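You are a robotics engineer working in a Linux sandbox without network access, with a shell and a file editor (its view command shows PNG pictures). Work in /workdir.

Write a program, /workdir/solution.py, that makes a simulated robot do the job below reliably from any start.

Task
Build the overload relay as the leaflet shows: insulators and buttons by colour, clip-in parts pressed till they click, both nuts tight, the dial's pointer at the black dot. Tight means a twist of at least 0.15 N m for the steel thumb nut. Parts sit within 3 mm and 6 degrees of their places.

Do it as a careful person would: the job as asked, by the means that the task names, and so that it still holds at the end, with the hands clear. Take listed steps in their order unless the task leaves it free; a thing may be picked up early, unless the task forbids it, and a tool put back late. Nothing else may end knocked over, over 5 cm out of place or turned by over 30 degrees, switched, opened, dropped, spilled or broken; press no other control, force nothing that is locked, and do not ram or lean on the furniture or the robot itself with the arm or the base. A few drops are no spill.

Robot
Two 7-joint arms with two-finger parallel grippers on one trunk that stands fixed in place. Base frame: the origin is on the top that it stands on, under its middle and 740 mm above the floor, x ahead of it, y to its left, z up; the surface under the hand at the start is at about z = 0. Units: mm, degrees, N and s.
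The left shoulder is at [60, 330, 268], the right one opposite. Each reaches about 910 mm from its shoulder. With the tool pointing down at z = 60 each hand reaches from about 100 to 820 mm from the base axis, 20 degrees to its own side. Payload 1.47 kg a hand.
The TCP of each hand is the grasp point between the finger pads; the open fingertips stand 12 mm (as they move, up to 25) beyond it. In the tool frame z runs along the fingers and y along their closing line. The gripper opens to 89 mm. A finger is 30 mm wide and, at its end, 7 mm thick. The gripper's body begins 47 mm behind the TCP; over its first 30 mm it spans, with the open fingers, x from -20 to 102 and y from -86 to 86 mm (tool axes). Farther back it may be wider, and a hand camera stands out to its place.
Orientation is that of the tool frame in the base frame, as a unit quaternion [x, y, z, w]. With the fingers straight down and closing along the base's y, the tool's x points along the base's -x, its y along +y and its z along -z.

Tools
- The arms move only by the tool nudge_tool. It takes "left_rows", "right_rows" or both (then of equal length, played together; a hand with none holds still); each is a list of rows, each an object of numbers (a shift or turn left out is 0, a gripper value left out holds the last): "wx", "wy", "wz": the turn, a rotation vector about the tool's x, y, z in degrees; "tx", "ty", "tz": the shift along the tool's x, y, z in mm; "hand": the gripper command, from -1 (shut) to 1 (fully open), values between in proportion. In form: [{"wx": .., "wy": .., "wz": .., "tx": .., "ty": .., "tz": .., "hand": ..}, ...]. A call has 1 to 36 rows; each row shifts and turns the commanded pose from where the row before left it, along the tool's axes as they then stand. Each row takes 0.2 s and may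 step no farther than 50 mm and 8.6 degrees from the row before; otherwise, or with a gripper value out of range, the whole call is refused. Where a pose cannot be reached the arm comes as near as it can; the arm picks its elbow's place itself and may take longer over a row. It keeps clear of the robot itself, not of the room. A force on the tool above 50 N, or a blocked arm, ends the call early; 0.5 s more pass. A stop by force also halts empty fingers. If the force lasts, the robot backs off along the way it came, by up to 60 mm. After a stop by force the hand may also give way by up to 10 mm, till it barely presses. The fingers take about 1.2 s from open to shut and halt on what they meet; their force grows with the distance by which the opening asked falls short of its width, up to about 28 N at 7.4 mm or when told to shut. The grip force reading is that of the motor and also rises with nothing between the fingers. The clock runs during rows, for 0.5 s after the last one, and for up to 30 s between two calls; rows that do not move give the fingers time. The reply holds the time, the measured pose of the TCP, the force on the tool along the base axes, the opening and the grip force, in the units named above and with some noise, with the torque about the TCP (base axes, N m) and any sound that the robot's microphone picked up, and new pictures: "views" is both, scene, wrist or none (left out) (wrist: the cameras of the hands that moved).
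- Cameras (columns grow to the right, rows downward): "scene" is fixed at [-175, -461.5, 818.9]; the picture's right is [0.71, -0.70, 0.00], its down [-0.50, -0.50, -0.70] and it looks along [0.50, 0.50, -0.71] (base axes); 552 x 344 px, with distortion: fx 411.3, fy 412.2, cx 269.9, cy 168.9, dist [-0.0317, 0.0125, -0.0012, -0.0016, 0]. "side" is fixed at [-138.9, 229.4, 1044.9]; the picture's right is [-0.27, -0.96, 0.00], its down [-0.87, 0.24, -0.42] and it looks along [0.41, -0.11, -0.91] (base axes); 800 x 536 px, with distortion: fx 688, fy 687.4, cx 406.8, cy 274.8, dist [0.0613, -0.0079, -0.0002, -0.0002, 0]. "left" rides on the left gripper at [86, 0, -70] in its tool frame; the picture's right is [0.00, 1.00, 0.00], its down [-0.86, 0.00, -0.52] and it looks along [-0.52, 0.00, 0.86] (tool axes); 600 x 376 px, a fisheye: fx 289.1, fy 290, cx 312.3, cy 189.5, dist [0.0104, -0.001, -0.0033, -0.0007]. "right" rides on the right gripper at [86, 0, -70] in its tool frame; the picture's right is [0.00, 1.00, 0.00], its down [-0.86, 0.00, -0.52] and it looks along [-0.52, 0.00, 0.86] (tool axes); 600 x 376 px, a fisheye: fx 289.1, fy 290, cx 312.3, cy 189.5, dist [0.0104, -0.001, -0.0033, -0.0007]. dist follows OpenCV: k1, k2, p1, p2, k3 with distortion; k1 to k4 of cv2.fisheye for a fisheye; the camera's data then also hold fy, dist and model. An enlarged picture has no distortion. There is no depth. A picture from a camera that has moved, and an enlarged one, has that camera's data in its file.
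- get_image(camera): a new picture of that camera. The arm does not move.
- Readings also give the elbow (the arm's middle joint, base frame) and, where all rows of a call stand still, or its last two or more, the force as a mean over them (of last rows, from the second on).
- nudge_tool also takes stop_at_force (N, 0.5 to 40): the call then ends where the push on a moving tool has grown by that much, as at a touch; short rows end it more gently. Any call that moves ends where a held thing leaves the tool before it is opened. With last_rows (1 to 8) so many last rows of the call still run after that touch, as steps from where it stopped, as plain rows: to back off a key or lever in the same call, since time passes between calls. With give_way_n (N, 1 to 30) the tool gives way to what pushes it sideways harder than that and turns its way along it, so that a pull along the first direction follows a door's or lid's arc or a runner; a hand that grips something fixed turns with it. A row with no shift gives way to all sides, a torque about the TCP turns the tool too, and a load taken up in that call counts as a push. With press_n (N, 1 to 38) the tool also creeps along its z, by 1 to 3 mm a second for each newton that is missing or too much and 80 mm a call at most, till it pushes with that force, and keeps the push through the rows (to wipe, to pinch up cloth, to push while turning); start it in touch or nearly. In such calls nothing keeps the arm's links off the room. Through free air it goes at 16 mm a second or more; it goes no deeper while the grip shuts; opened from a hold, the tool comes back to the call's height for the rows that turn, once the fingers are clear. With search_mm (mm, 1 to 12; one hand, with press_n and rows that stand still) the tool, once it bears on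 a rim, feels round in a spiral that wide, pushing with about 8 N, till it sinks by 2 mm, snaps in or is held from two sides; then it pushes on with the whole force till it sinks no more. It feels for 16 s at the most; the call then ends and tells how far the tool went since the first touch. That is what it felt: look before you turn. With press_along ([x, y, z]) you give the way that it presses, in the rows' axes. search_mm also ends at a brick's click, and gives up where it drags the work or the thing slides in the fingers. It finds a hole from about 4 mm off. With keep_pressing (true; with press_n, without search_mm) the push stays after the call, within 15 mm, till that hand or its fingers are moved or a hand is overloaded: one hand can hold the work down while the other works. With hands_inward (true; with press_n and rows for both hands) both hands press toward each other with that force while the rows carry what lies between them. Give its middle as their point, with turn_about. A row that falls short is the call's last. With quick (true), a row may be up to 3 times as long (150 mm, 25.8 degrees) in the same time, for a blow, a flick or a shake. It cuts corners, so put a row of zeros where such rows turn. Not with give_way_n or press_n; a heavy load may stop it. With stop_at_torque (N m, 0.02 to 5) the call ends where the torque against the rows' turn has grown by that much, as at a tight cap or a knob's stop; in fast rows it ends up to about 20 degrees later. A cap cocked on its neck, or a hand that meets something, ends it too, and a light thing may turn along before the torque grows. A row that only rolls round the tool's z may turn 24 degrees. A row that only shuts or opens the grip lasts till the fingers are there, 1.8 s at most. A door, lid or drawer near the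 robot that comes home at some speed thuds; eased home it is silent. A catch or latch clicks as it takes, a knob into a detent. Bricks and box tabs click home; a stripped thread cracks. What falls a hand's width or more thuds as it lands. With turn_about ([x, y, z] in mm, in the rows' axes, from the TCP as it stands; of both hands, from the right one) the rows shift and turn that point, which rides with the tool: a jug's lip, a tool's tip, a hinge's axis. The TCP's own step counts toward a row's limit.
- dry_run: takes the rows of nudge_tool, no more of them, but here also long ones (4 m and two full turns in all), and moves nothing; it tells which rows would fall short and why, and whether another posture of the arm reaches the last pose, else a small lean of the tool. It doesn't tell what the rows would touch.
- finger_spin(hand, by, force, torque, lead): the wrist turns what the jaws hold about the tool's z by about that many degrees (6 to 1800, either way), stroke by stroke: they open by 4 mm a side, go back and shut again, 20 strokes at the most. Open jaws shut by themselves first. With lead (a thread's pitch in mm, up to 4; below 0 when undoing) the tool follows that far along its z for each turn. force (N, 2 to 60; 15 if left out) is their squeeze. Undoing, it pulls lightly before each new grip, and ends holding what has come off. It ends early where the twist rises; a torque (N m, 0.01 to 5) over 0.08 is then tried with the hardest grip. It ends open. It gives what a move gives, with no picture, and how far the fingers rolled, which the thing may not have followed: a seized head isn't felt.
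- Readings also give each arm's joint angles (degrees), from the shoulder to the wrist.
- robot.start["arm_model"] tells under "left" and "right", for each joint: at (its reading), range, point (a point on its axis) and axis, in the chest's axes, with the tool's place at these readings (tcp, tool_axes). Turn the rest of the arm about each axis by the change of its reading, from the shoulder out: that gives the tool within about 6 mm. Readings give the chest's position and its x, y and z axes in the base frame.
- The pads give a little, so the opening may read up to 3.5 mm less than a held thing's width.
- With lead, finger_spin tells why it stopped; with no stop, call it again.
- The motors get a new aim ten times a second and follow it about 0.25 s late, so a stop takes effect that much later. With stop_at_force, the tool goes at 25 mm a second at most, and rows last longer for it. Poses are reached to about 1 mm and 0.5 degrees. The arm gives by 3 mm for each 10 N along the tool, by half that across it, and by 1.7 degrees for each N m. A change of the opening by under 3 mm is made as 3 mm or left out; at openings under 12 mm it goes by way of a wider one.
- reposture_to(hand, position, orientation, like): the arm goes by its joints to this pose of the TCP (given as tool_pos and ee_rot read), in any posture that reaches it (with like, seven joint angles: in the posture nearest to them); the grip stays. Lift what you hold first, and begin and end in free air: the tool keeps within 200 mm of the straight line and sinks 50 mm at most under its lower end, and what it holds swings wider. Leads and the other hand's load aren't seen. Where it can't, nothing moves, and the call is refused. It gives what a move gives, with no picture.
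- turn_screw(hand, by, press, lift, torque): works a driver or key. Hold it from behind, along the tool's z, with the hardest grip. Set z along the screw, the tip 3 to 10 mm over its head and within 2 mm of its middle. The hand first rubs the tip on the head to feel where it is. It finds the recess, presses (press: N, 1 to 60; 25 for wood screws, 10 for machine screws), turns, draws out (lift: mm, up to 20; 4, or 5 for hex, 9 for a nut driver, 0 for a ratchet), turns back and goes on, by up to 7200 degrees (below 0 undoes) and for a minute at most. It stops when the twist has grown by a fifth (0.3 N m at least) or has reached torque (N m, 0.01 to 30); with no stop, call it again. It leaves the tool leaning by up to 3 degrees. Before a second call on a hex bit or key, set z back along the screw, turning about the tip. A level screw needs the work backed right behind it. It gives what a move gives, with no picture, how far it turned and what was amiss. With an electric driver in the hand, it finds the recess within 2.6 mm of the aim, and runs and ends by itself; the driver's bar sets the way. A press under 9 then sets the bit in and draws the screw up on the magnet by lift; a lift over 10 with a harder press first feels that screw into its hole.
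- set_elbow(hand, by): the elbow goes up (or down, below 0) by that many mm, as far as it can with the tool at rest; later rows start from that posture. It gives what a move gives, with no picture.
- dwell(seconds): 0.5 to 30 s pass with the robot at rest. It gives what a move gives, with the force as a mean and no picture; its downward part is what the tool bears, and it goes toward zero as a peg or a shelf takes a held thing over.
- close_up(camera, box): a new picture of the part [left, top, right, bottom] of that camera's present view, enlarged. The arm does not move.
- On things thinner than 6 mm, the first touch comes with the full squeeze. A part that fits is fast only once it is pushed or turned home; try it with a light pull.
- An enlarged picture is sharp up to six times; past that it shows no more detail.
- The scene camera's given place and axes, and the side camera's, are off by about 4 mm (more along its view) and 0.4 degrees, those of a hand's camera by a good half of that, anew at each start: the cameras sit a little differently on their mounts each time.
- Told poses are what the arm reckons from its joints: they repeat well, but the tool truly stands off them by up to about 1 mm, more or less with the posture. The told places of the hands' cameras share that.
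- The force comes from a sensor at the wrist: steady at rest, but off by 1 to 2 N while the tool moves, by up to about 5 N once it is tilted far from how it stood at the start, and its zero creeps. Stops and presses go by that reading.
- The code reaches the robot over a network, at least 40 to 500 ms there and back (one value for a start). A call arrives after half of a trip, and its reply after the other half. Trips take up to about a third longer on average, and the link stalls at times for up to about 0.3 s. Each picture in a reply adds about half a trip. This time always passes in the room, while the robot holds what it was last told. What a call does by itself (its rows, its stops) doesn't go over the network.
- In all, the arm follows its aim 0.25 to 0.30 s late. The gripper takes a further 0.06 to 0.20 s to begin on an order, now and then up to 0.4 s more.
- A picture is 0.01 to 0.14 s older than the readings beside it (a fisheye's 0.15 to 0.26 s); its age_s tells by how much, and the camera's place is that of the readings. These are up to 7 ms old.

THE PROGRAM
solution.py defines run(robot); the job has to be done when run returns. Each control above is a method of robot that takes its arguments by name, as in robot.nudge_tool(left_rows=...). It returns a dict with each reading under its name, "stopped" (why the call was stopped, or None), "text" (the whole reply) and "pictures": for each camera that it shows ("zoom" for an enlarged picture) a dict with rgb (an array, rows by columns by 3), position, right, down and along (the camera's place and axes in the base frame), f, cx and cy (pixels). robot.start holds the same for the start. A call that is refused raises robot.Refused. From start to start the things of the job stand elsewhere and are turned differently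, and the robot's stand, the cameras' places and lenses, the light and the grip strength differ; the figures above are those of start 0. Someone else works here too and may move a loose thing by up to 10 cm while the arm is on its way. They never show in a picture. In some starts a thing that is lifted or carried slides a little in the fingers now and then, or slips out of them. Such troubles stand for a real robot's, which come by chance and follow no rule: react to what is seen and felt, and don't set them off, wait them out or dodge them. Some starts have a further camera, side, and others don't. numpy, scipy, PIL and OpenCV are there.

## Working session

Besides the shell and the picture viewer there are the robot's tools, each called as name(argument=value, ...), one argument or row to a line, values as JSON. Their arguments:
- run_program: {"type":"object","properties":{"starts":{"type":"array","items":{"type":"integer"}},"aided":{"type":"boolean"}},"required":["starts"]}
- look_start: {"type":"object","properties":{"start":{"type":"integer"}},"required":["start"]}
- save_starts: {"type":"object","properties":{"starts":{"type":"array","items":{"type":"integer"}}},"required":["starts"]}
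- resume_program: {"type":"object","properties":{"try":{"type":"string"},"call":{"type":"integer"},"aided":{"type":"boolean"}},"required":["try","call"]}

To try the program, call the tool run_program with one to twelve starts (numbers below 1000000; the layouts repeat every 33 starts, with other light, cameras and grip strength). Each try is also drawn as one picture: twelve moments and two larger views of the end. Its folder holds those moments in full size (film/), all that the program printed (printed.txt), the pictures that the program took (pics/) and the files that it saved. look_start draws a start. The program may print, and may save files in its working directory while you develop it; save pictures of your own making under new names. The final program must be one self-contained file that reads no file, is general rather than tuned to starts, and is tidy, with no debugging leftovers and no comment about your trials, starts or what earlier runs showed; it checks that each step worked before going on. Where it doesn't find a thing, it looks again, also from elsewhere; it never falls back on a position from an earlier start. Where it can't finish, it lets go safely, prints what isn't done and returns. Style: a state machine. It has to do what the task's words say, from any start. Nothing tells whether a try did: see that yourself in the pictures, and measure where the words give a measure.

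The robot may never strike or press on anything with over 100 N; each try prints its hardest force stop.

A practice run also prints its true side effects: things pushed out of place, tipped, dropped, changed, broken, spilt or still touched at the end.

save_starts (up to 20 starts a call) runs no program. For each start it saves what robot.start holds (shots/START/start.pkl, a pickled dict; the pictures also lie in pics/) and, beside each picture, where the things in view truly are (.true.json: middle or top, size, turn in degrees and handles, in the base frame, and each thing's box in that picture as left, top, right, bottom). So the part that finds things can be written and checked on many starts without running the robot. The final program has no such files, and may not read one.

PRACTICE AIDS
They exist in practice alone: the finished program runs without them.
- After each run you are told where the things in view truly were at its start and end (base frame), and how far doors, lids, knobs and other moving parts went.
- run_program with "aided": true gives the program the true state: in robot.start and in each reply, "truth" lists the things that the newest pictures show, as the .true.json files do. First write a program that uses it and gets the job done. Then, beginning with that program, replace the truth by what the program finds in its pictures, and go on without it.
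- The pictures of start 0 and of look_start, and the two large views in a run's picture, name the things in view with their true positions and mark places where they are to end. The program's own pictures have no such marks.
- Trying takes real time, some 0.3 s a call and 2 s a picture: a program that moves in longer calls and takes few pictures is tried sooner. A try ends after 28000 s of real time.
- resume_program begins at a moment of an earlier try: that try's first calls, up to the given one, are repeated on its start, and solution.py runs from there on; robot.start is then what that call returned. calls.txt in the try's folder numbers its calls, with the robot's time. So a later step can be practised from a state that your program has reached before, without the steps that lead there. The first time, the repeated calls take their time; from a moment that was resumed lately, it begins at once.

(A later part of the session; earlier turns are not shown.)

```bash
cd /workdir; cat src/s4_vision.py src/s5_find.py src/s6_arm.py
```

```text
# ---------------------------------------------------------------------------------------
# Pictures, and fitting shapes to their edges
# ---------------------------------------------------------------------------------------

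class View:
    """A picture with its camera. A hand camera's place is corrected by its mount's error."""

    def __init__(self, picture, tool, mount=None):
        self.rgb = picture["rgb"]
        self.size = np.array(self.rgb.shape[1::-1])
        self.focal = np.array([picture["f"], picture.get("fy", picture["f"])])
        self.principal = np.array([picture["cx"], picture["cy"]]) - 0.5
        self.model, self.dist = picture.get("model"), picture.get("dist")
        self.tool, self.white, self.hands, self.arm_balls = tool, np.ones(3), [], np.zeros((0, 4))
        self.told = shift(*picture["position"])
        axes = np.array([picture["right"], picture["down"], picture["along"]]).T
        self.told[:3, :3] = Rotation.from_matrix(axes).as_matrix()
        self.camera = self.told if mount is None else self.corrected(mount)
        self.tone = cv2.GaussianBlur(np.sqrt(self.rgb.astype(np.float32) + 12), (0, 0), 0.8)

    def corrected(self, mount):
        axes = self.tool[:3, :3]
        camera = turn(*(axes @ mount[3:])) @ self.told
        camera[:3, 3] = self.told[:3, 3] + axes @ mount[:3]
        return camera

    @property
    def eye(self):
        return self.camera[:3, 3]

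    def project(self, points, camera=None):
        v = apply(inverse(self.camera if camera is None else camera), points)
        if self.model == "fisheye":
            theta = np.arctan2(np.hypot(v[..., 0], v[..., 1]), v[..., 2])[..., None]
            square = np.minimum(theta, 1.4) ** 2
            flat = unit(v[..., :2]) * theta * np.polyval([*self.dist[::-1], 1], square)
        else:
            flat = v[..., :2] / np.maximum(v[..., 2:], 1.0)
        return flat * self.focal + self.principal

    def rays(self, pixels):
        flat = (np.asarray(pixels, float) - self.principal) / self.focal
        return np.concatenate([flat, np.ones_like(flat[..., :1])], -1) @ self.camera[:3, :3].T

    def on_level(self, pixels, height):
        rays = self.rays(pixels)
        return self.eye + rays * ((height - self.eye[2]) / np.minimum(rays[..., 2:], -1e-3))

    def scale_at(self, point):
        """Pixels per mm."""
        return self.focal[0] / max((point - self.eye) @ self.camera[:3, 2], 20)

    def inside(self, pixels, border=2):
        return np.all((pixels >= border) & (pixels <= self.size - 1 - border), -1)

    def hidden(self, points, blockers):
        return behind_balls(self.eye, points, self.arm_balls) | behind_bodies(self.eye, points, [*blockers, *self.hands])

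    def edges(self, shape, pose, most=2000):
        """The edge points that a shape shows (in its own frame), their numbers, pixels and normals."""
        eye = apply(inverse(pose), self.eye)
        points, numbers = (rows[::len(rows) // most + 1] for rows in shape.outline(eye))
        keep = ~shape.hides(eye, points + shape.is_mark[numbers, None] * shape.first[numbers])
        points, numbers = points[keep], numbers[keep]
        pixels, ahead = self.project(apply(pose, [points, points + 0.2 * shape.tangent[numbers]]))
        return points, numbers, pixels, unit(ahead - pixels)[:, ::-1] * (1, -1)

    def visible_edges(self, shape, pose, blockers=()):
        points, _, pixels, _ = edges = self.edges(shape, pose)
        keep = self.inside(pixels, 4) & ~self.hidden(apply(pose, points), blockers)
        return [rows[keep] for rows in edges]

    def slopes(self, pixels, normals, span):
        """The contrast across edges, at whole pixels from -span to span along their normals."""
        offsets = np.arange(-span - 1, span + 2)
        grid = (pixels[:, None] + offsets[:, None] * normals[:, None]).astype(np.float32)
        sideways = (normals[:, None, ::-1] * (1, -1)).astype(np.float32)
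        tone = sum(cv2.remap(self.tone, grid + k * sideways, None, cv2.INTER_LINEAR,
                             borderMode=cv2.BORDER_REPLICATE) for k in (-1.5, 0, 1.5)) / 3
        return np.linalg.norm(tone[:, 2:] - tone[:, :-2], axis=2) / 2

    def nearest_edges(self, pixels, normals, span):
        """For each point: how far along its normal the picture has an edge, and how surely."""
        slope = self.slopes(pixels, normals, span + 1)
        before, here, after = slope[:, :-2], slope[:, 1:-1], slope[:, 2:]
        offsets = np.arange(-span, span + 1)
        merit = np.where((here >= before) & (here > after), here / (here + 0.35), 0)
        best = np.argmax(merit * np.exp(-0.6 * (offsets / span) ** 2), 1)
        rows = np.arange(len(best))
        a, b, c = before[rows, best], here[rows, best], after[rows, best]
        fine = np.clip(0.5 * (c - a) / np.maximum(2 * b - a - c, 1e-6), -0.5, 0.5)
        return offsets[best] + fine, np.clip((b - 0.08) / 0.2, 0, 1) * (merit[rows, best] > 0)


class Match:
    """Edge points of a shape, paired with the nearest edges of one picture."""

    def __init__(self, view, shape, pose, blockers, reach):
        self.view = view
        self.points, self.numbers, pixels, self.normals = view.visible_edges(shape, pose, blockers)
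        self.scale = view.scale_at(apply(pose, shape.centre))
        self.span = int(np.clip(np.ceil(reach * self.scale), 2, 50))
        self.offsets = self.trust = np.zeros(0)
        if len(pixels):
            self.offsets, self.trust = view.nearest_edges(pixels, self.normals, self.span)
        self.found = pixels + self.offsets[:, None] * self.normals

    def misfit(self, pose, camera=None):
        return dots(self.view.project(apply(pose, self.points), camera) - self.found, self.normals)


def robust_solve(misfit, start, matches, slack=1.0):
    """Gauss-Newton with Tukey weights, for unknowns that are expected within 1 of zero."""
    trust = np.concatenate([m.trust for m in matches])
    limit = np.concatenate([np.full(len(m.trust), slack * m.span) for m in matches])
    base = misfit(start)
    slope = np.stack([(misfit(start + 0.01 * e) - base) / 0.01 for e in np.eye(len(start))], 1)
    change = np.zeros(len(start))
    for tighten in (2.0, 1.2, 0.8, 0.6, 0.6):
        ratio = (base + slope @ change) / (limit * tighten)
        weight = trust * np.maximum(1 - ratio ** 2, 0) ** 2 / (0.5 * limit) ** 2
        normal = (slope.T * weight) @ slope + np.eye(len(start))
        change = -np.linalg.solve(normal, (slope.T * weight) @ base + start)
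    return start + change


# ---------------------------------------------------------------------------------------
# Finding the fixture and the leaflet, and calibrating the hand cameras
# ---------------------------------------------------------------------------------------

CREAM = (1.03, 1.0, 0.87)
REDNESS = {"table": 70, "cream": 190, "black": 35, "grey": 125, "red": 150, "yellow": 165, "blue": 45}


class Ortho:
    """What a picture shows of a level square, as if seen from straight above."""

    def __init__(self, view, middle, half, cell):
        self.view, self.cell = view, cell
        count = 2 * int(half / cell) + 1
        self.origin = np.asarray(middle, float) - (count // 2 * cell, count // 2 * cell, 0)
        self.points = self.grid((0, 0), (count, count))
        pixels = view.project(self.points).astype(np.float32)
        blur = max(0.4 * cell * view.focal[0] / np.linalg.norm(middle - view.eye), 0.6)
        self.rgb = cv2.remap(cv2.GaussianBlur(view.rgb.astype(np.float32), (0, 0), blur), pixels, None, cv2.INTER_LINEAR)
        self.seen = view.inside(pixels, 1)

    def grid(self, low, high):
        rows, columns = np.mgrid[low[0]:high[0], low[1]:high[1]]
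        return self.origin + self.cell * np.stack([rows, columns, 0 * rows], -1)

    def drawing(self, shape, pose, border=0):
        """Which solid of a shape each cell round it shows, and the first of these cells."""
        rays = apply(pose, shape.corners) - self.view.eye
        shadow = self.view.eye + rays * (self.origin[2] - self.view.eye[2]) / rays[:, 2:]
        cells = (shadow - self.origin)[:, :2] / self.cell
        low, high = np.floor(cells.min(0)).astype(int) - border, np.ceil(cells.max(0)).astype(int) + border + 1
        back = inverse(pose)
        hit = shape.first_hit(apply(back, self.view.eye), apply(back, self.grid(low, high).reshape(-1, 3)))
        return hit.reshape(high - low), low

    def best_place(self, scores, low, pose):
        """The highest score of a drawing slid over the square, and the pose that goes with it."""
        cell = np.unravel_index(scores.argmax(), scores.shape)
        return scores[cell], shift(*(cell - low) * self.cell) @ pose


def spot_fixture(view, guess, half, cell, turns):
    """Where round a guess the picture is most like the fixture, and how like it (0 to 1)."""
    ortho = Ortho(view, guess[:3, 3], half, cell)
    tone = np.sqrt(np.where(ortho.seen, ortho.rgb[..., 0], REDNESS["table"]))
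    tones = np.sqrt(np.array([REDNESS[s.colour] for s in FIXTURE.solids] + [REDNESS["table"]], np.float32))
    found = []
    for angle in turns:
        pose = guess @ turn(z=angle)
        hit, low = ortho.drawing(FIXTURE, pose, 2)
        near = cv2.dilate((hit >= 0).astype(np.float32), np.ones((5, 5)))
        drawn = cv2.GaussianBlur(tones[hit], (0, 0), 0.7)
        drawn = (drawn - np.average(drawn, weights=near)) * near
        total, squares, product = (cv2.matchTemplate(a, b, cv2.TM_CCORR)
                                   for a, b in ((tone, near), (tone ** 2, near), (tone, drawn)))
        scatter = np.sqrt(np.maximum(squares - total ** 2 / near.sum(), near.sum()))
        found.append(ortho.best_place(product / scatter / np.linalg.norm(drawn), low, pose))
    return max(found, key=lambda item: item[0])


def fit_pose(views, shape, pose, spread, reaches, blockers=()):
    """The pose at which a shape's edges lie on those of the pictures, and the share that do."""
    pivot = shift(*shape.centre)

    def moved(change):
        return pose @ pivot @ step(spread @ change) @ inverse(pivot)

    change = np.zeros(spread.shape[1])
    for reach in reaches:
        matches = [Match(view, shape, moved(change), blockers, reach) for view in views]
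        change = robust_solve(lambda x: np.concatenate([m.misfit(moved(x)) for m in matches]), change, matches)
    return moved(change), agreement(views, shape, moved(change), blockers)


def best_fit(views, shape, guesses, spread, blockers=()):
    """The best of the fits from several guesses; the first alone will do if it is beyond doubt."""
    fits = []
    for guess in guesses:
        fits += [fit_pose(views, shape, guess, spread, (reach, 1.2, 0.7, 0.4), blockers) for reach in (3, 1.5)]
        if max(share for _, share in fits[:2]) > 0.8:
            break
    best_fit.count = len(fits) // 2  #D
    return max(fits, key=lambda fit: fit[1] - apart(fit[0], guesses[0])[0] / 100)


def agreement(views, shape, pose, blockers=()):
    """The share of a shape's visible edge points at which the pictures do have an edge."""
    matches = [Match(view, shape, pose, blockers, 0.8) for view in views]
    hits = np.concatenate([m.trust * (np.abs(m.offsets) < max(0.3 * m.scale, 0.8)) for m in matches])
    return hits.sum() / max(len(hits), 12)


def level_spread(pose, sideways, upward, tilt, swivel):
    """How far a pose may be off, for a thing whose height and tilt are better known than the rest."""
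    return np.kron(np.eye(2), pose[:3, :3].T) @ np.diag([sideways, sideways, upward, tilt, tilt, swivel])


def locate_fixture(view, guess):
    """The fixture's pose in an enlarged picture of it, and the share of its edges that are there."""
    _, pose = spot_fixture(view, guess, 360, 3.0, np.arange(-4, 5, 2))
    pose, _ = fit_pose([view], FIXTURE, pose, level_spread(pose, 8, 8, 0.05, 3), (6, 5, 4, 3))
    return fit_pose([view], FIXTURE, pose, level_spread(pose, 8, 8, 0.5, 3), (2, 1.2, 0.8, 0.8))


def calibrate(views, poses):
    """A camera mount's error and the fixture's true pose, from where each picture puts it."""
    spread = np.array([3, 3, 4, 0.3, 0.3, 0.3, 20, 20, 20, 0.1, 0.1, 5])
    level = shift(*poses[0][:3, 3]) @ turn(z=heading(poses[0][:, 0]))

    def misfit(change):
        mount, move = np.split(spread * change, 2)
        errors = [inverse(level @ step(move)) @ view.corrected(mount) @ inverse(view.camera) @ pose
                  for view, pose in zip(views, poses)]
        return np.concatenate([change] + [np.r_[error[:3, 3] / 0.3, turn_of(error) / 0.06] for error in errors])

    mount, move = np.split(spread * least_squares(misfit, np.zeros(12), loss="soft_l1", f_scale=2).x, 2)
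    return mount, level @ step(move)


def white_of(views, poses):
    """The colour that white has in a camera's pictures, from the fixture's cream plate."""
    rim = [(u, v, 10) for u in (-82, 82) for v in range(-50, 51, 10)] + [(u, -69, 10) for u in range(-70, 71, 10)]
    pixels = [np.clip(view.project(apply(pose, rim)), 0, view.size - 1).astype(int) for view, pose in zip(views, poses)]
    colours = np.concatenate([view.rgb[at[:, 1], at[:, 0]] for view, at in zip(views, pixels)]) + 1.0
    return np.median(colours / colours[:, 1:2], 0) / CREAM


def find_leaflet(views, bench):
    """The pose of the leaflet's foot: where a sheet's rim is pale and what lies round it is not."""
    along = np.linspace(0.05, 0.95, 10)
    rim = np.array([(420 * s - 210, y, 0) for s in along for y in (0, 300)]
                   + [(x, 300 * s, 0) for s in along for x in (-210, 210)])
    outward = np.array([-Y, Y] * 10 + [-X, X] * 10)
    probes = apply(LEAFLET_LEAN, np.array([rim - 9 * outward, rim + 9 * outward]))
    feet = np.array([bench @ shift(u, v) @ turn(z=yaw) for u in range(-180, 181, 12)
                     for v in range(110, 271, 10) for yaw in np.arange(-17.5, 18, 2.5)])
    points = np.einsum("nij,abj->nabi", feet[:, :3, :3], probes) + feet[:, None, None, :3, 3]
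    score = np.zeros(len(feet))
    for view in views:
        pale = np.log(cv2.GaussianBlur(view.rgb.min(2), (0, 0), 1.0) + 8.0)
        pixels = view.project(points)
        columns, rows = np.moveaxis(np.clip(np.round(pixels), 0, view.size - 1).astype(int), -1, 0)
        contrast = pale[rows[:, 0], columns[:, 0]] - pale[rows[:, 1], columns[:, 1]]
        score += (np.clip(contrast / 0.4, -1, 1) * view.inside(pixels).all(1)).mean(1)
    return feet[score.argmax()], score.max() / len(views)


# ---------------------------------------------------------------------------------------
# The arms: kinematics and the balls that stand for their links
# ---------------------------------------------------------------------------------------

# Link, then centre and radius; of the right arm from its shoulder, with all joints at zero.
LINK_BALLS = np.array([
    (0, 0, 0, -215, 50), (0, 0, 0, -150, 48), (1, 0, 0, -88, 50), (1, 0, 0, -10, 54),
    (2, 0, 70, -5, 48), (2, 0, 85, 50, 38), (2, 0, 68, 108, 50), (2, 0, 5, 112, 52), (2, 3, 0, 185, 45),
    (3, 20, 0, 245, 44), (3, 52, 20, 293, 44),
    (4, 52, -25, 293, 46), (4, 55, -66, 297, 43), (4, 15, -80, 337, 36), (4, -27, -60, 377, 46),
    (4, -27, -5, 382, 48), (4, -24, 0, 440, 44),
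    (5, -24, 0, 480, 42), (5, -25, -35, 530, 34), (5, -25, -72, 580, 30), (5, -25, -58, 636, 44),
    (6, -25, 5, 638, 50), (6, -62, 0, 636, 48), (6, -100, 0, 632, 46), (6, -100, 0, 690, 44)], float)


class Arm:
    def __init__(self, hand, start):
        model = start["arm_model"][hand]
        chest = shift(*start["chest position"])
        chest[:3, :3] = np.array(start["chest axes"]).T
        self.low, self.high = np.array(model["range"], float).T
        self.points = apply(chest, model["point"])
        self.axes = unit(np.array(model["axis"]) @ chest[:3, :3].T)
        tool = shift(*model["tcp"])
        tool[:3, :3] = Rotation.from_matrix(np.array(model["tool_axes"]).T).as_matrix()
        to_zero = self.links(-np.array([model["at"]]))[0]
        self.tool_at_zero = to_zero[7] @ chest @ tool
        self.points = np.array([apply(t, p) for t, p in zip(to_zero, self.points)])
        self.axes = np.array([t[:3, :3] @ a for t, a in zip(to_zero, self.axes)])
        self.shoulder = self.points[0]
        self.ball_link = LINK_BALLS[:, 0].astype(int)
        self.ball_centre = self.shoulder + LINK_BALLS[:, 1:4] * (1, -1 if hand == "left" else 1, 1)

    def links(self, postures):
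        """For rows of joint angles: how the base and each of the seven links have moved."""
        angle = np.radians(postures)[..., None, None]
        skew = np.cross(np.eye(3), self.axes[:, None])
        joints = np.tile(np.eye(4), (len(postures), 8, 1, 1))
        joints[:, 1:, :3, :3] += np.sin(angle) * skew + (1 - np.cos(angle)) * (skew @ skew)
        joints[:, 1:, :3, 3] = self.points - (joints[:, 1:, :3, :3] @ self.points[..., None])[..., 0]
        for k in range(2, 8):
            joints[:, k] = joints[:, k - 1] @ joints[:, k]
        return joints

    def tools(self, postures):
        return self.links(postures)[:, 7] @ self.tool_at_zero

    def balls(self, postures):
        links = self.links(postures)[:, self.ball_link]
        centres = (links[..., :3, :3] @ self.ball_centre[..., None])[..., 0] + links[..., :3, 3]
        return np.concatenate([centres, np.broadcast_to(LINK_BALLS[:, 4:], (*centres.shape[:2], 1))], -1)

    def alike(self, first, second):
        return np.abs(self.balls(first[None]) - self.balls(second[None])).max() < 35

    def solve(self, goals, seeds, settle=0.0, rounds=40):
        """Postures for tool poses, and which of them reach; settle draws the elbow upright."""
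        postures = np.array(seeds, float)
        for count in range(rounds):
            links = self.links(postures)
            tools = links[:, 7] @ self.tool_at_zero
            offset = (goals[..., :3, 3] - tools[:, :3, 3]) / 300
            twist = Rotation.from_matrix(goals[..., :3, :3] @ tools[:, :3, :3].transpose(0, 2, 1)).as_rotvec()
            error = np.concatenate([offset, twist], 1)
            axes = (links[:, :7, :3, :3] @ self.axes[..., None])[..., 0]
            points = (links[:, :7, :3, :3] @ self.points[..., None])[..., 0] + links[:, :7, :3, 3]
            slope = np.concatenate([np.cross(axes, tools[:, None, :3, 3] - points) / 300, axes], 2).transpose(0, 2, 1)
            wish = np.zeros_like(postures)
            if settle and count < rounds - 6:
                wish[:, 2] = -settle * postures[:, 2]
                wish += 0.5 * (np.clip(postures, self.low + 20, self.high - 20) - postures)
                wish = np.radians(wish)
            rest = error[..., None] - slope @ wish[..., None]
            gram = slope @ slope.transpose(0, 2, 1) + (1e-4 + 0.02 * dots(error, error))[:, None, None] * np.eye(6)
            change = np.degrees(wish + (slope.transpose(0, 2, 1) @ np.linalg.solve(gram, rest))[..., 0])
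            change *= np.minimum(1, 35 / np.maximum(np.abs(change).max(1, keepdims=True), 1e-9))
            postures += change
            if settle:
                postures[:, ::2] = wrap(postures[:, ::2])
                postures[:, 1::2] = np.clip(postures, self.low + 2, self.high - 2)[:, 1::2]
        within = np.all((postures > self.low + 1) & (postures < self.high - 1), 1)
        return postures, within & (np.linalg.norm(error, axis=1) < 2e-3)
```

```bash
cd /workdir; cat src/s7_plan.py; grep -al crack runs/*/log.txt | head
```

```text
# ---------------------------------------------------------------------------------------
# The world as the robot knows it, and ways through it
# ---------------------------------------------------------------------------------------

TRAVEL_MARGIN, TRAVEL_FLOOR = 14.0, 30.0
LENS = np.array([86.0, 0.0, -70.0])
BODY_BALLS = np.array([(14.0, 0, 61, 70), (-20, 0, 62, 70), (0, 0, 150, 68), (0, 0, 258, 83)])
DRAWN_IN, HELD_UP = np.array([0.0, -52, 0, 136, 0, 96, 0]), np.array([0.0, 6, 0, 112, 0, 95, 0])


class Trouble(Exception):
    """A step did not work out."""


class OutOfReach(Trouble):
    """No posture or way was found for a step; nothing has moved."""


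class World:
    def __init__(self, arms):
        self.bench = None
        feet = [shift(*arm.shoulder[:2]) for arm in arms.values()]
        self.robot_plates = [(ARM_PLATE, foot) for foot in feet]
        self.robot_posts = [(MAST_FOOT, np.eye(4)), (MAST, MAST_AT)] + [(ARM_FOOT, foot) for foot in feet]
        self.keep_out = np.concatenate(carry_balls(np.array(feet), BODY_BALLS))
        self.stands, self.leaflet, self.things = [], [], []

    def plates(self):
        return self.stands + self.robot_plates

    def fittings(self):
        return self.plates() + self.robot_posts + self.leaflet

    def bodies(self, but=None):
        return self.fittings() + [(thing.shape, thing.pose) for thing in self.things if thing is not but]

    def loose(self, kind=None):
        return [thing for thing in self.things if not thing.is_fitted and kind in (None, thing.kind)]

    def shortfall(self, kind):
        """How many parts of a kind have not been seen for sure."""
        return sum(job.kind is kind for job in JOBS) - sum(thing.kind is kind and thing.merit > GOOD_MERIT for thing in self.things)

    def missing(self):
        return {kind for kind in KINDS.values() if self.shortfall(kind) > 0}

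    def weed_out(self):
        """Forgets the doubtful sightings of each kind of which all parts have been seen for sure."""
        self.things = [thing for thing in self.things if thing.merit > GOOD_MERIT or self.shortfall(thing.kind) > 0]

    def take_away(self, thing):
        thing.merit = 1.0
        self.weed_out()
        self.things.remove(thing)

    def neighbours(self, thing):
        """The loose parts that lie close to a part, the nearest first."""
        gaps = {other: thing.shape.distance(apply(inverse(thing.pose) @ other.pose, other.shape.point)).min()
                for other in self.loose() if other is not thing}
        return sorted((other for other in gaps if gaps[other] < 45), key=gaps.get)

    def levels(self, point, radius):
        """The heights at which something may rest within a radius of a point."""
        levels = [self.bench[2, 3]]
        for shape, pose in self.stands:
            plate = shape.solids[0]
            outside = np.max(np.abs(apply(inverse(pose), point)[:2]) - plate.half[:2])
            if outside < -radius:
                return np.array([pose[2, 3] + 2 * plate.half[2]])
            if outside < radius:
                levels.append(pose[2, 3] + 2 * plate.half[2])
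        return np.array(levels)

    def hovering(self, shape, pose):
        """How far a thing's lowest point lies over the level on which it would rest."""
        return min(shape.lowest(pose) - self.levels(apply(pose, shape.centre), 3), key=abs)

    def is_vacant(self, point):
        spots = [(shape, apply(inverse(pose), point)) for shape, pose in self.bodies()]
        return all(shape.distance(spot) > 0.5 and np.linalg.norm(spot - shape.centre) > 5 for shape, spot in spots)

    def clearance(self, balls, but=None, floor=0.0):
        """How far each group of balls is from all that stands still, and from a floor over the table."""
        centres, radii = balls[..., :3], balls[..., 3]
        free = centres[..., 2] - radii
        if self.bench is not None:
            local = apply(inverse(self.bench), centres)
            neighbours = np.maximum(TABLE_HIGH[0] + 40 - np.abs(local[..., 0]), local[..., 2] - 320)
            free = np.min([local[..., 2] - floor, TABLE_HIGH[1] - local[..., 1], neighbours], 0) - radii
        for shape, pose in self.bodies(but):
            offset = centres - apply(pose, shape.centre)
            near = dots(offset, offset) < (shape.reach + radii + 50) ** 2
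            if near.any():
                distance = shape.distance(apply(inverse(pose), centres[near])) - radii[near]
                free[near] = np.minimum(free[near], distance - shape.leeway)
        return np.minimum((free - 0.12 * (radii - 3)).min(-1), 50)


def carry_balls(poses, balls):
    """The balls of the tool frame, at each of several tool poses."""
    centres = np.einsum("nij,kj->nki", poses[:, :3, :3], balls[:, :3]) + poses[:, None, :3, 3]
    return np.concatenate([centres, np.broadcast_to(balls[:, 3:], (*centres.shape[:2], 1))], -1)


def ball_gap(first, second):
    """The least gap between two groups of balls."""
    a, b = first[..., :3], second[..., :3]
    square = dots(a, a)[..., None] + dots(b, b)[..., None, :] - 2 * a @ np.swapaxes(b, -1, -2)
    return (np.sqrt(np.maximum(square, 0)) - first[..., 3, None] - second[..., None, :, 3]).min((-1, -2))


def swollen(balls):
    """The balls with more room round the large ones, which follow the robot's shape less closely."""
    return np.concatenate([balls[..., :3], 1.25 * balls[..., 3:] - 0.75], -1)


def behind_balls(eye, points, balls):
    rays, offsets = points - eye, balls[:, :3] - eye
    along = np.clip(rays @ offsets.T / dots(rays, rays)[:, None], 0, 1)
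    square = dots(offsets, offsets) - 2 * along * (rays @ offsets.T) + along ** 2 * dots(rays, rays)[:, None]
    return (square < (balls[:, 3] + 8) ** 2).any(1)


def behind_bodies(eye, points, bodies):
    hidden = np.zeros(len(points), bool)
    for shape, pose in bodies:
        hidden |= shape.hides(apply(inverse(pose), eye), apply(inverse(pose), points), 0.7 + shape.leeway)
    return hidden


class Planner:
    """Postures and paths of one arm, with a given opening and load, while the other one rests."""

    SEEDS = np.array([(0, 0, 0, 110, 0, 70, 0), (0, 10, 0, 100, 90, 80, 0), (0, 10, 0, 100, -90, 80, 0),
                      (0, 30, 0, 70, 0, 140, 0), (0, 10, 0, 130, 0, -20, 0), (0, 20, 0, 90, 160, -60, 0),
                      (0, 20, 0, 90, -160, -60, 0)], float)

    def __init__(self, arm, world, other_balls, load_balls, but=None):
        self.arm, self.world, self.other, self.load, self.but = arm, world, other_balls, load_balls, but

    def clearance(self, postures, floor=TRAVEL_FLOOR):
        links = self.arm.balls(postures)
        hand = carry_balls(self.arm.tools(postures), self.load)
        link = self.arm.ball_link
        moving = np.concatenate([links[:, link >= 2], hand], 1)
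        over_shoulder = np.linalg.norm(links[:, link == 6][:, 0, :2] - self.arm.shoulder[:2], axis=1)
        return np.min([self.world.clearance(moving, self.but, floor), ball_gap(swollen(moving), swollen(self.other)),
                       ball_gap(hand, self.world.keep_out), ball_gap(hand, links[:, link <= 4]) - 8,
                       ball_gap(hand, links[:, link == 5]) + 5, over_shoulder - 75,
                       3 * (ball_gap(links[:, link >= 5], links[:, link <= 2]) - 28)], 0)

    def strain(self, postures):
        """How awkward postures are: near joint limits, stretched, or with the elbow swung out."""
        room = np.minimum(postures - self.arm.low, self.arm.high - postures)
        return ((np.maximum(1 - room / 25, 0) ** 2).sum(-1) * 3 + np.maximum(1 - postures[..., 3] / 55, 0) * 4
                + np.abs(postures[..., 2]) / 90 + np.abs(postures[..., 4]) / 250
                + np.maximum(1 - np.abs(postures[..., 5]) / 25, 0))

    def blindness(self, posture, points):
        """The share of some points that the hand's camera can't see in a posture."""
        eye = apply(self.arm.tools(posture[None])[0], LENS)
        balls = np.concatenate([self.arm.balls(posture[None])[0], self.other[self.other[:, 3] > 12]])
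        return np.mean(behind_balls(eye, points, balls) | behind_bodies(eye, points, self.world.bodies(self.but)))

    def postures(self, goals):
        """Postures that reach tool poses, and the number of the pose that each one reaches."""
        which = np.repeat(np.arange(len(goals)), len(self.SEEDS))
        seeds = np.tile(self.SEEDS, (len(goals), 1))
        wrist = goals[which, :3, 3] - 240 * goals[which, :3, 2] - self.arm.shoulder
        seeds[:, 0] = heading(wrist.T) * self.arm.axes[0, 2]
        tools = self.arm.tools(seeds)
        roll = np.arctan2(dots(tools[:, :3, 1], goals[which, :3, 0]), dots(tools[:, :3, 0], goals[which, :3, 0]))
        seeds[:, 6] = np.degrees(roll) * self.arm.axes[6, 2]
        postures, reached = self.arm.solve(goals[which], seeds, settle=0.3, rounds=30)
        _, distinct = np.unique(np.c_[which, np.round(postures / 20)][reached], axis=0, return_index=True)
        return postures[reached][distinct], which[reached][distinct]

    def approach(self, tracks, costs, margin=0.3):
        """The best of several straight tracks of tool poses, each from its innermost pose outward.

        Gives its number, its cost and the posture in free air, over its outer end, to enter it from.
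        """
        tracks = np.asarray(tracks)
        hand = carry_balls(tracks.reshape(-1, 4, 4), self.load).reshape(len(tracks), -1, 4)
        from_things, from_body = self.world.clearance(hand, self.but), ball_gap(hand, self.world.keep_out)
        clear = np.flatnonzero(np.minimum(from_things, from_body) > margin)
        if not len(clear):
            return None
        postures, which = self.postures(tracks[clear, 0])
        which = clear[which]
        cost = (costs + np.maximum(2.5 - from_things, 0) / 2 + np.maximum(9 - from_body, 0))[which]
        worst = np.zeros(len(which))
        best = None
        stages = [(k, 0) for k in range(tracks.shape[1])] + [(-1, rise) for rise in range(25, 200, 25)]
        for count, (k, rise) in enumerate(stages):
            if not len(which):
                break
            moved, reached = self.arm.solve(shift(z=rise) @ tracks[which, k], postures, rounds=6)
            is_outside = count >= tracks.shape[1] - 1
            free = self.clearance(moved, TRAVEL_FLOOR * is_outside)
            worst = np.maximum(worst, self.strain(moved))
            keep = reached & (free > margin) & (np.abs(moved - postures).max(1) < 35)
            if is_outside:
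                done = keep & (free > TRAVEL_MARGIN + 4)
                total = np.where(done, cost + worst + rise / 150, np.inf)
                if done.any() and (best is None or total.min() < best[1]):
                    best = which[total.argmin()], total.min(), moved[total.argmin()]
                keep &= ~done
            postures, which, cost, worst = moved[keep], which[keep], cost[keep], worst[keep]
        return best

    def way_out(self, posture):
        """The move of the tool, backward or upward, that brings it from a posture into free air."""
        tool = self.arm.tools(posture[None])[0]
        ways = np.array([(tool @ shift(z=-way), shift(z=way) @ tool) for way in range(0, 161, 20)])
        postures, worst, best = np.array([posture] * 2), np.full(2, np.inf), (-np.inf, tool)
        for goals in ways:
            postures, reached = self.arm.solve(goals, postures, rounds=6)
            worst = np.minimum(worst, np.where(reached, self.clearance(postures, 0), -np.inf))
            for merit, goal in zip(np.minimum(self.clearance(postures), TRAVEL_MARGIN) + 10 * worst, goals):
                if merit > best[0] + 1:
                    best = merit, goal
        return inverse(tool) @ best[1]

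    def is_free(self, start, end, margin):
        count = int(np.abs(end - start) @ (1, 1, 1, 1, 0.6, 0.6, 0.3) / 2.5) + 2
        postures = np.linspace(start, end, count + 1)[1:]
        return all(self.clearance(part).min() > margin for part in (postures[count // 2 % 6::6], postures))

    def path(self, start, end, trail):
        """Postures from which straight moves of the joints lead to the end; trail: those by which the arm came."""
        at_start, at_end = self.clearance(np.array([start, end]))
        if at_end < TRAVEL_MARGIN / 2:
            raise OutOfReach("there is no room for the arm")
        margin = min(TRAVEL_MARGIN, at_start - 2, at_end - 2)
        if self.is_free(start, end, margin):
            return [end]
        trees = [[[start]], [[end]]]
        for posture in self.stopovers(np.array([start, end]), trail):
            joined = []
            for tree in trees:
                for way in sorted(tree, key=lambda way: np.abs(way[-1] - posture).sum())[:3]:
                    if self.is_free(way[-1], posture, margin):
                        tree.append(way + [posture])
                        joined.append(tree[-1])
                        break
            if len(joined) == 2:
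                return self.shortened(joined[0] + joined[1][-2::-1], margin)
        raise OutOfReach("no free way for the arm")

    def stopovers(self, ends, trail):
        """Free postures to go by: the ends lifted, the way back, the arm drawn in, then random ones."""
        rises = np.array([shift(z=rise) for rise in (30, 70, 130, 220)])
        goals = (rises[:, None] @ self.arm.tools(ends)).reshape(-1, 4, 4)
        lifted, reached = self.arm.solve(goals, np.tile(ends, (len(rises), 1)), rounds=12)
        random = np.random.default_rng(1)
        between_ends = ends[0] + random.uniform(size=(300, 7)) * (ends[1] - ends[0])
        drawn_in = np.concatenate([ends, between_ends[:100]]) * (1, 0, 0, 0, 0, 0, 1) + DRAWN_IN
        drawn_in[2:] += random.normal(size=(100, 7)) * (25, 15, 0, 15, 10, 20, 50)
        anywhere = between_ends + random.normal(size=(300, 7)) * (30, 25, 10, 25, 25, 30, 30) - (0, 15, 0, 15, 0, 0, 0)
        postures = np.clip(np.concatenate([lifted[reached], trail[:-7:-1], drawn_in, anywhere]), self.arm.low + 3, self.arm.high - 3)
        return postures[self.clearance(postures) > TRAVEL_MARGIN + 1]

    def shortened(self, way, margin):
        kept, here = [], 0
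        while here < len(way) - 1:
            here = next(k for k in range(len(way) - 1, here, -1)
                        if k == here + 1 or self.is_free(way[here], way[k], margin))
            kept.append(way[here])
        return kept


def looking_poses(target, distance, slants, sight=24.0):
    """Tool poses whose camera sees a point, from all round; sight is its angle off the tool's z."""
    lens = shift(z=-distance) @ turn(y=sight) @ shift(*-LENS)
    return np.array([shift(*target) @ turn(z=yaw) @ POINTING_DOWN @ turn(y=-slant) @ lens
                     for slant in slants for yaw in range(0, 360, 20)])
```

```bash
cd /workdir; cat src/s9_sight.py
```

```text
# ---------------------------------------------------------------------------------------
# Finding loose parts: edges that nothing known explains are matched with the parts' outlines
# ---------------------------------------------------------------------------------------

COARSE = 4
BEARINGS = 12
FAIR_MERIT, GOOD_MERIT = 0.5, 0.7


def tints(rgb, white):
    """For each colour name: which pixels could be of it."""
    red, green, blue = np.moveaxis(np.log((rgb + 4.0) / white), -1, 0)
    warm, cold = red - green, blue - green
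    plain = (np.abs(warm) < 0.16) & (np.abs(cold + 0.04) < 0.18)
    golden = (cold < -0.35) & (warm < 0.4)
    return {"red": (warm > 0.5) & (warm + cold > 0.3), "rust": warm > 0.4,
            "copper": (warm > 0.12) & (cold < -0.12), "blue": (cold > 0.3) & (warm < -0.2),
            "yellow": golden, "brass": golden, "white": plain, "grey": plain}


def disc(radius):
    return cv2.getStructuringElement(cv2.MORPH_ELLIPSE, (2 * int(np.ceil(radius)) + 1,) * 2)


def edges_of(image, least):
    """The pixels on edges, and twice the angle of the edges' normals."""
    across, down = (cv2.Sobel(image, cv2.CV_32F, *order, scale=125) for order in ((1, 0), (0, 1)))
    least = max(least, 3.0 * float(np.median(np.hypot(across, down)[::4, ::4].max(2))))
    edges = cv2.Canny(across.astype(np.int16), down.astype(np.int16), least, 2 * least, L2gradient=True) > 0
    return edges, np.arctan2(2 * dots(across, down), dots(across, across) - dots(down, down))


def best_of(guesses, count):
    return sorted(guesses, key=lambda guess: -guess[0])[:count]


def stride_for(shape):
    return 0.7 + shape.reach / 40


def in_front(view, bodies, point, radius):
    """Those bodies that may hide something within a radius of a point."""
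    ray = point - view.eye
    offsets = np.array([apply(pose, shape.centre) for shape, pose in bodies]) - view.eye
    aside = np.linalg.norm(offsets - np.clip(offsets @ ray / (ray @ ray), 0, 1)[:, None] * ray, axis=1)
    return [body for body, distance in zip(bodies, aside) if distance < body[0].reach + radius]


def in_sight(view, bodies):
    """Those bodies that may show in a picture."""
    corners = view.rays(np.array([(0, 0), (1, 0), (1, 1), (0, 1)]) * view.size)
    inward = unit(np.cross(corners, np.roll(corners, -1, 0)))
    return [(shape, pose) for shape, pose in bodies
            if np.all(inward @ (apply(pose, shape.centre) - view.eye) > -shape.reach)]


def colour_fit(view, shape, pose, blockers):
    """How well a picture has a shape's colours where they belong, and the share of it that is in sight."""
    corners = view.project(apply(pose, shape.corners))
    pixels = np.stack(np.meshgrid(*np.linspace(corners.min(0), corners.max(0), 56).T), -1).reshape(-1, 2)
    points = view.eye + unit(view.rays(pixels)) * np.linalg.norm(apply(pose, shape.centre) - view.eye)
    hit = shape.first_hit(apply(inverse(pose), view.eye), apply(inverse(pose), points))
    seen = (hit >= 0) & view.inside(pixels)
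    seen[seen] = ~view.hidden(points[seen], blockers)
    if seen.sum() < 20:
        return 0.0, 0.0
    names = np.array([s.colour for s in shape.solids])[hit[seen]]
    columns, rows = np.round(pixels[seen]).astype(int).T
    rgb = view.tone[rows, columns] ** 2 - 12
    dark = rgb.max(1) < 0.65 * np.percentile(rgb.max(1), 70)
    fitting = dict(tints(rgb, view.white), hole=0.2 + 0.8 * dark)
    if abs(pose[2, 2]) > 0.7:  # On its rim, a part mirrors the table, and its pointer may stand anywhere.
        fitting.update(bright=fitting["grey"], black=dark)
    shares = [fits[names == name].mean() for name, fits in fitting.items() if np.sum(names == name) > 8]
    return np.prod(shares) ** (1 / max(len(shares), 1)), seen.sum() / np.sum(hit >= 0)


def merit_of(share_of_edges, colour, in_view):
    return share_of_edges * min(colour / 0.65, 1) * min(in_view / 0.7, 1)


class Patch:
    """A group of edges that nothing known explains."""

    def __init__(self, search, mask):
        pixels = np.argwhere(mask & search.unexplained)[:, ::-1]
        self.mask, self.middle, self.half = mask, (pixels.min(0) + pixels.max(0)) / 2, np.ptp(pixels, axis=0) / 2
        self.extent = 2 * np.linalg.norm(self.half) / search.scale
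        self.spot = search.view.on_level(self.middle, search.height)
        self.is_line = min(cv2.minAreaRect(pixels.astype(np.float32))[1]) < 2 * search.scale


class Search:
    """The search of one picture for loose parts."""

    def __init__(self, view, world):
        self.view, self.world, self.height = view, world, world.bench[2, 3] + 10
        self.scale = view.scale_at(view.on_level(view.size / 2, self.height))
        smooth = cv2.GaussianBlur(view.tone, (0, 0), 0.7)
        edges, bearing = edges_of(smooth, 70)
        self.nearness = np.array([
            cv2.distanceTransform(np.uint8(~(edges & (np.cos(bearing - 2 * np.pi * k / BEARINGS) > 0.72))), cv2.DIST_L2, 3)
            for k in range(BEARINGS)])
        self.tints = tints(smooth ** 2 - 12, view.white)
        without_shadows = smooth - 0.8 * smooth.mean(2, keepdims=True)
        self.unexplained = edges_of(without_shadows, 70)[0] & self.bare()

    def bare(self):
        """The pixels that should show the bare table, or the bare top of a plate."""
        view, bench = self.view, self.world.bench
        pixels = np.stack(np.meshgrid(*[np.arange(COARSE // 2, n, COARSE) for n in view.size]), -1)
        rays = view.rays(pixels.reshape(-1, 2))
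        depth = (bench[2, 3] - view.eye[2]) / np.minimum(rays[:, 2], -1e-3)
        spots = apply(inverse(bench), view.eye + rays * depth[:, None])[:, :2]
        ground = np.all((spots > TABLE_LOW) & (spots < TABLE_HIGH), 1).astype(int)
        plates = [shape.solids[0] for shape, _ in self.world.plates()]
        for shape, pose in in_sight(view, self.world.bodies() + view.hands):
            eye, local = apply(inverse(pose), view.eye), rays @ pose[:3, :3]
            for solid in shape.solids:
                entry = solid.entry(eye, local, -shape.leeway)
                nearer = entry < depth
                depth[nearer] = entry[nearer]
                on_top = eye[2] + local[nearer, 2] * entry[nearer] > solid.centre[2] + solid.half[2] - 0.1
                ground[nearer] = 2 * on_top * (solid in plates)
        ground[behind_balls(view.eye, view.eye + rays * depth[:, None], view.arm_balls)] = 0
        ground = ground.reshape(pixels.shape[:2])
        bare = sum(cv2.erode(np.uint8(ground == k), disc(2.5 * self.scale / COARSE)) for k in (1, 2))
        return cv2.resize(bare, tuple(view.size), interpolation=cv2.INTER_NEAREST) > 0

    def patches(self):
        """Gives patch after patch, the largest first, leaving out what is found meanwhile."""
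        known = list(self.world.things)
        while self.unexplained.any():
            _, labels = cv2.connectedComponents(cv2.dilate(np.uint8(self.unexplained), disc(3 * self.scale)))
            sizes = np.bincount(labels[self.unexplained])
            if sizes.max() < 14 * self.scale:
                return
            patch = Patch(self, labels == sizes.argmax())
            if not patch.is_line:
                yield patch
            covered = np.zeros(labels.shape, np.uint8)
            for thing in self.world.things:
                if thing not in known:
                    known.append(thing)
                    pixels = self.view.project(apply(thing.pose, thing.shape.point))
                    cv2.fillConvexPoly(covered, cv2.convexHull(np.int32(pixels)), 1)
            covered = cv2.dilate(covered, disc(3 * self.scale)) > 0
            explained = np.sum(covered & patch.mask & self.unexplained) > 5 * self.scale
            self.unexplained &= ~covered if explained else ~(covered | patch.mask)

    def kinds_like(self, patch):
        return [kind for kind in KINDS.values()
                if patch.extent > 0.55 * kind.shape.reach and np.sum(self.tints[kind.tint] & patch.mask) > 8 * self.scale ** 2]

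    def explain(self, patch, lost):
        """The part that accounts best for a patch, if any does; lost: the kinds of which one may have fallen."""
        guesses = []
        for kind, level in itertools.product(self.kinds_like(patch), self.world.levels(patch.spot, patch.extent / 2 + 8)):
            for attitudes in kind.attitudes if kind in lost else kind.laid:
                tried = [self.slide(kind.shape, attitude, level, patch) for attitude in attitudes]
                guesses += [(*guess, kind) for guess in best_of(tried, 2)]
        things = [examine(self.view, self.world, kind, pose) for score, pose, kind in best_of(guesses, 10) if score > 0.55]
        return max(filter(self.is_credible, things), key=self.weight, default=None)

    def weight(self, thing):
        return (thing.merit - 0.3) * thing.shape.reach ** 0.3 + 0.3 * (self.world.shortfall(thing.kind) > 0)

    def is_credible(self, thing):
        return thing.merit > FAIR_MERIT and abs(self.world.hovering(thing.shape, thing.pose)) < 3 and self.world.is_vacant(thing.centre)

    def meets(self, pixels, normals, moves, stride):
        """How well an outline meets the edges after each of several moves across the picture."""
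        moved = np.round(pixels).astype(np.int32)[:, None] + np.round(moves).astype(np.int32)
        columns, rows = np.clip(moved, 0, self.view.size - 1).T
        bearings = np.round(np.arctan2(normals[:, 1], normals[:, 0]) * BEARINGS / np.pi).astype(int) % BEARINGS
        return np.maximum(1 - self.nearness[bearings, rows, columns] / (2.2 * stride), 0).mean(1)

    def slide(self, shape, attitude, level, patch):
        """How well a shape's outline meets the edges of a patch at best, and where."""
        view, stride = self.view, self.scale * stride_for(shape)
        pose = shift(z=level - shape.lowest(attitude)) @ attitude
        centre = apply(pose, shape.centre)
        pose = shift(*(view.on_level(patch.middle, centre[2]) - centre)) @ pose
        _, _, pixels, normals = view.edges(shape, pose, most=150)
        room = np.abs(patch.half - np.ptp(pixels, axis=0) / 2) + (0.3 * min(shape.reach, 40) + 2) * self.scale
        moves = np.stack(np.meshgrid(*[np.arange(-r, r + 1, stride) for r in room]), -1).reshape(-1, 2)
        moves += patch.middle - (pixels.min(0) + pixels.max(0)) / 2
        scores = self.meets(pixels, normals, moves, stride)
        move = view.on_level(patch.middle + moves[scores.argmax()], centre[2]) - view.on_level(patch.middle, centre[2])
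        return (scores.max() - 0.2) * shape.reach ** 0.25, shift(*move) @ pose


def examine(view, world, kind, pose, but=None):
    """A part at rest near a pose, fitted to a picture, with a merit that tells how well it fits."""
    shape = kind.shape
    blockers = in_front(view, world.bodies(but), apply(pose, shape.centre), shape.reach + 5)
    fitted, share = fit_pose([view], shape, pose, level_spread(pose, 3, 0.4, 0.7, 8), (2.5, 1.5, 0.9, 0.6), blockers)
    colour, in_view = colour_fit(view, shape, fitted, blockers)
    examine.debug = share, colour, in_view  #D
    return Thing(kind, fitted, merit_of(share, colour, in_view))


def share_in_view(view, world, thing):
    return colour_fit(view, thing.shape, thing.pose, in_front(view, world.bodies(thing), thing.centre, thing.shape.reach))[1]


def recognise(view, world, thing):
    """A known part as a new picture shows it: at its place or, failing that, close by."""
    sightings = []
    for offset in itertools.product((0, -4, 4), repeat=2):
        sightings.append(examine(view, world, thing.kind, shift(*offset) @ thing.pose, thing))
        if sightings[0].merit > 0.8:
            break
    return max(sightings, key=lambda seen: seen.merit - apart(seen.pose, thing.pose)[0] / 100)


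class Study:
    """The search of pictures from several sides for a part that may lie any way up, or lean on something."""

    def __init__(self, views, world, kind, place):
        self.views, self.world, self.kind, self.shape, self.place = views, world, kind, kind.shape, place
        self.searches = [Search(view, world) for view in views]
        self.blockers = [body for body in world.bodies() if any(in_sight(view, [body]) for view in views)]
        stride, room = stride_for(kind.shape), 0.6 * kind.shape.reach + 10
        self.offsets = np.mgrid[-room:room:stride, -room:room:stride, -16:max(room, 22):stride].reshape(3, -1).T
        self.strides = [stride * view.scale_at(place) for view in views]
        self.moves = [np.unique(np.round((view.project(place + self.offsets) - view.project(place)) / stride) * stride,
                                axis=0, return_inverse=True) for view, stride in zip(views, self.strides)]

    def rate(self, attitude):
        """How well the part's outlines meet the edges in an attitude at best, and where."""
        pose = shift(*self.place - apply(attitude, self.shape.centre)) @ attitude
        scores = sum(search.meets(*search.view.edges(self.shape, pose, most=150)[2:], moves, stride)[which.ravel()]
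                     for search, (moves, which), stride in zip(self.searches, self.moves, self.strides))
        scores *= self.shape.lowest(pose) + self.offsets[:, 2] > self.world.bench[2, 3] - 3
        return scores.max(), shift(*self.offsets[scores.argmax()]) @ pose

    def climb(self, guess):
        for angle in (24, 16, 12, 8, 6, 4, 4):
            guess, = best_of([guess] + [self.rate(turn(*side * angle * axis) @ guess[1]) for axis in (X, Y, Z) for side in SIDES], 1)
        return guess[1]

    def fit(self, pose):
        """The part fitted to all the pictures, whose cameras are each given a little play."""
        shape, views, stride = self.shape, [copy.copy(view) for view in self.views], stride_for(self.shape)
        spread = np.diag([2 * stride] * 3 + [6] * 3)
        pose, _ = fit_pose(views, shape, pose, spread, stride * np.array([2.5, 2.5, 2, 1.5]), self.blockers)
        for reaches in ((2.5, 1.8), (1.3, 0.9), (0.7, 0.5)):
            pose, share = fit_pose(views, shape, pose, spread, reaches, self.blockers)
            for view in views:
                alone, _ = fit_pose([view], shape, pose, 0.7 * np.eye(6)[:, :3], reaches, self.blockers)
                view.camera = pose @ inverse(alone) @ view.camera
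        colours, in_view = np.array([colour_fit(view, shape, pose, self.blockers) for view in views]).T
        merit = merit_of(share, np.average(colours, weights=in_view + 1e-3), in_view.max())
        sunk = self.world.levels(apply(pose, shape.centre), shape.reach).min() - shape.lowest(pose)
        return Thing(self.kind, pose, merit - np.clip((sunk - 1.2) / 10, 0, 0.15))

    def best(self, groups):
        guesses = [guess for group in groups for half in np.array_split(group, 2) for guess in best_of(map(self.rate, half), 2)]
        return max((self.fit(self.climb(guess)) for guess in guesses), key=lambda thing: thing.merit)

    def result(self):
        thing = self.best(self.kind.attitudes)
        if thing.merit < GOOD_MERIT:
            turned_over = [[thing.pose @ turn(*180 * axis)] for axis in (X, Y, Z)]
            thing = max(thing, self.best(turned_over), key=lambda thing: thing.merit)
        level = self.kind.levelled(thing.pose)
        hovering = self.world.hovering(self.shape, level)
        print("  studied", thing.name, thing.centre.round(1), thing.pose[2, :3].round(2), round(thing.merit, 2), round(apart(level, thing.pose)[1], 1), round(hovering, 1))  #D
        if apart(level, thing.pose)[1] < 5 and abs(hovering) < 2.5:
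            thing.pose = shift(z=-hovering) @ level
        return thing
```

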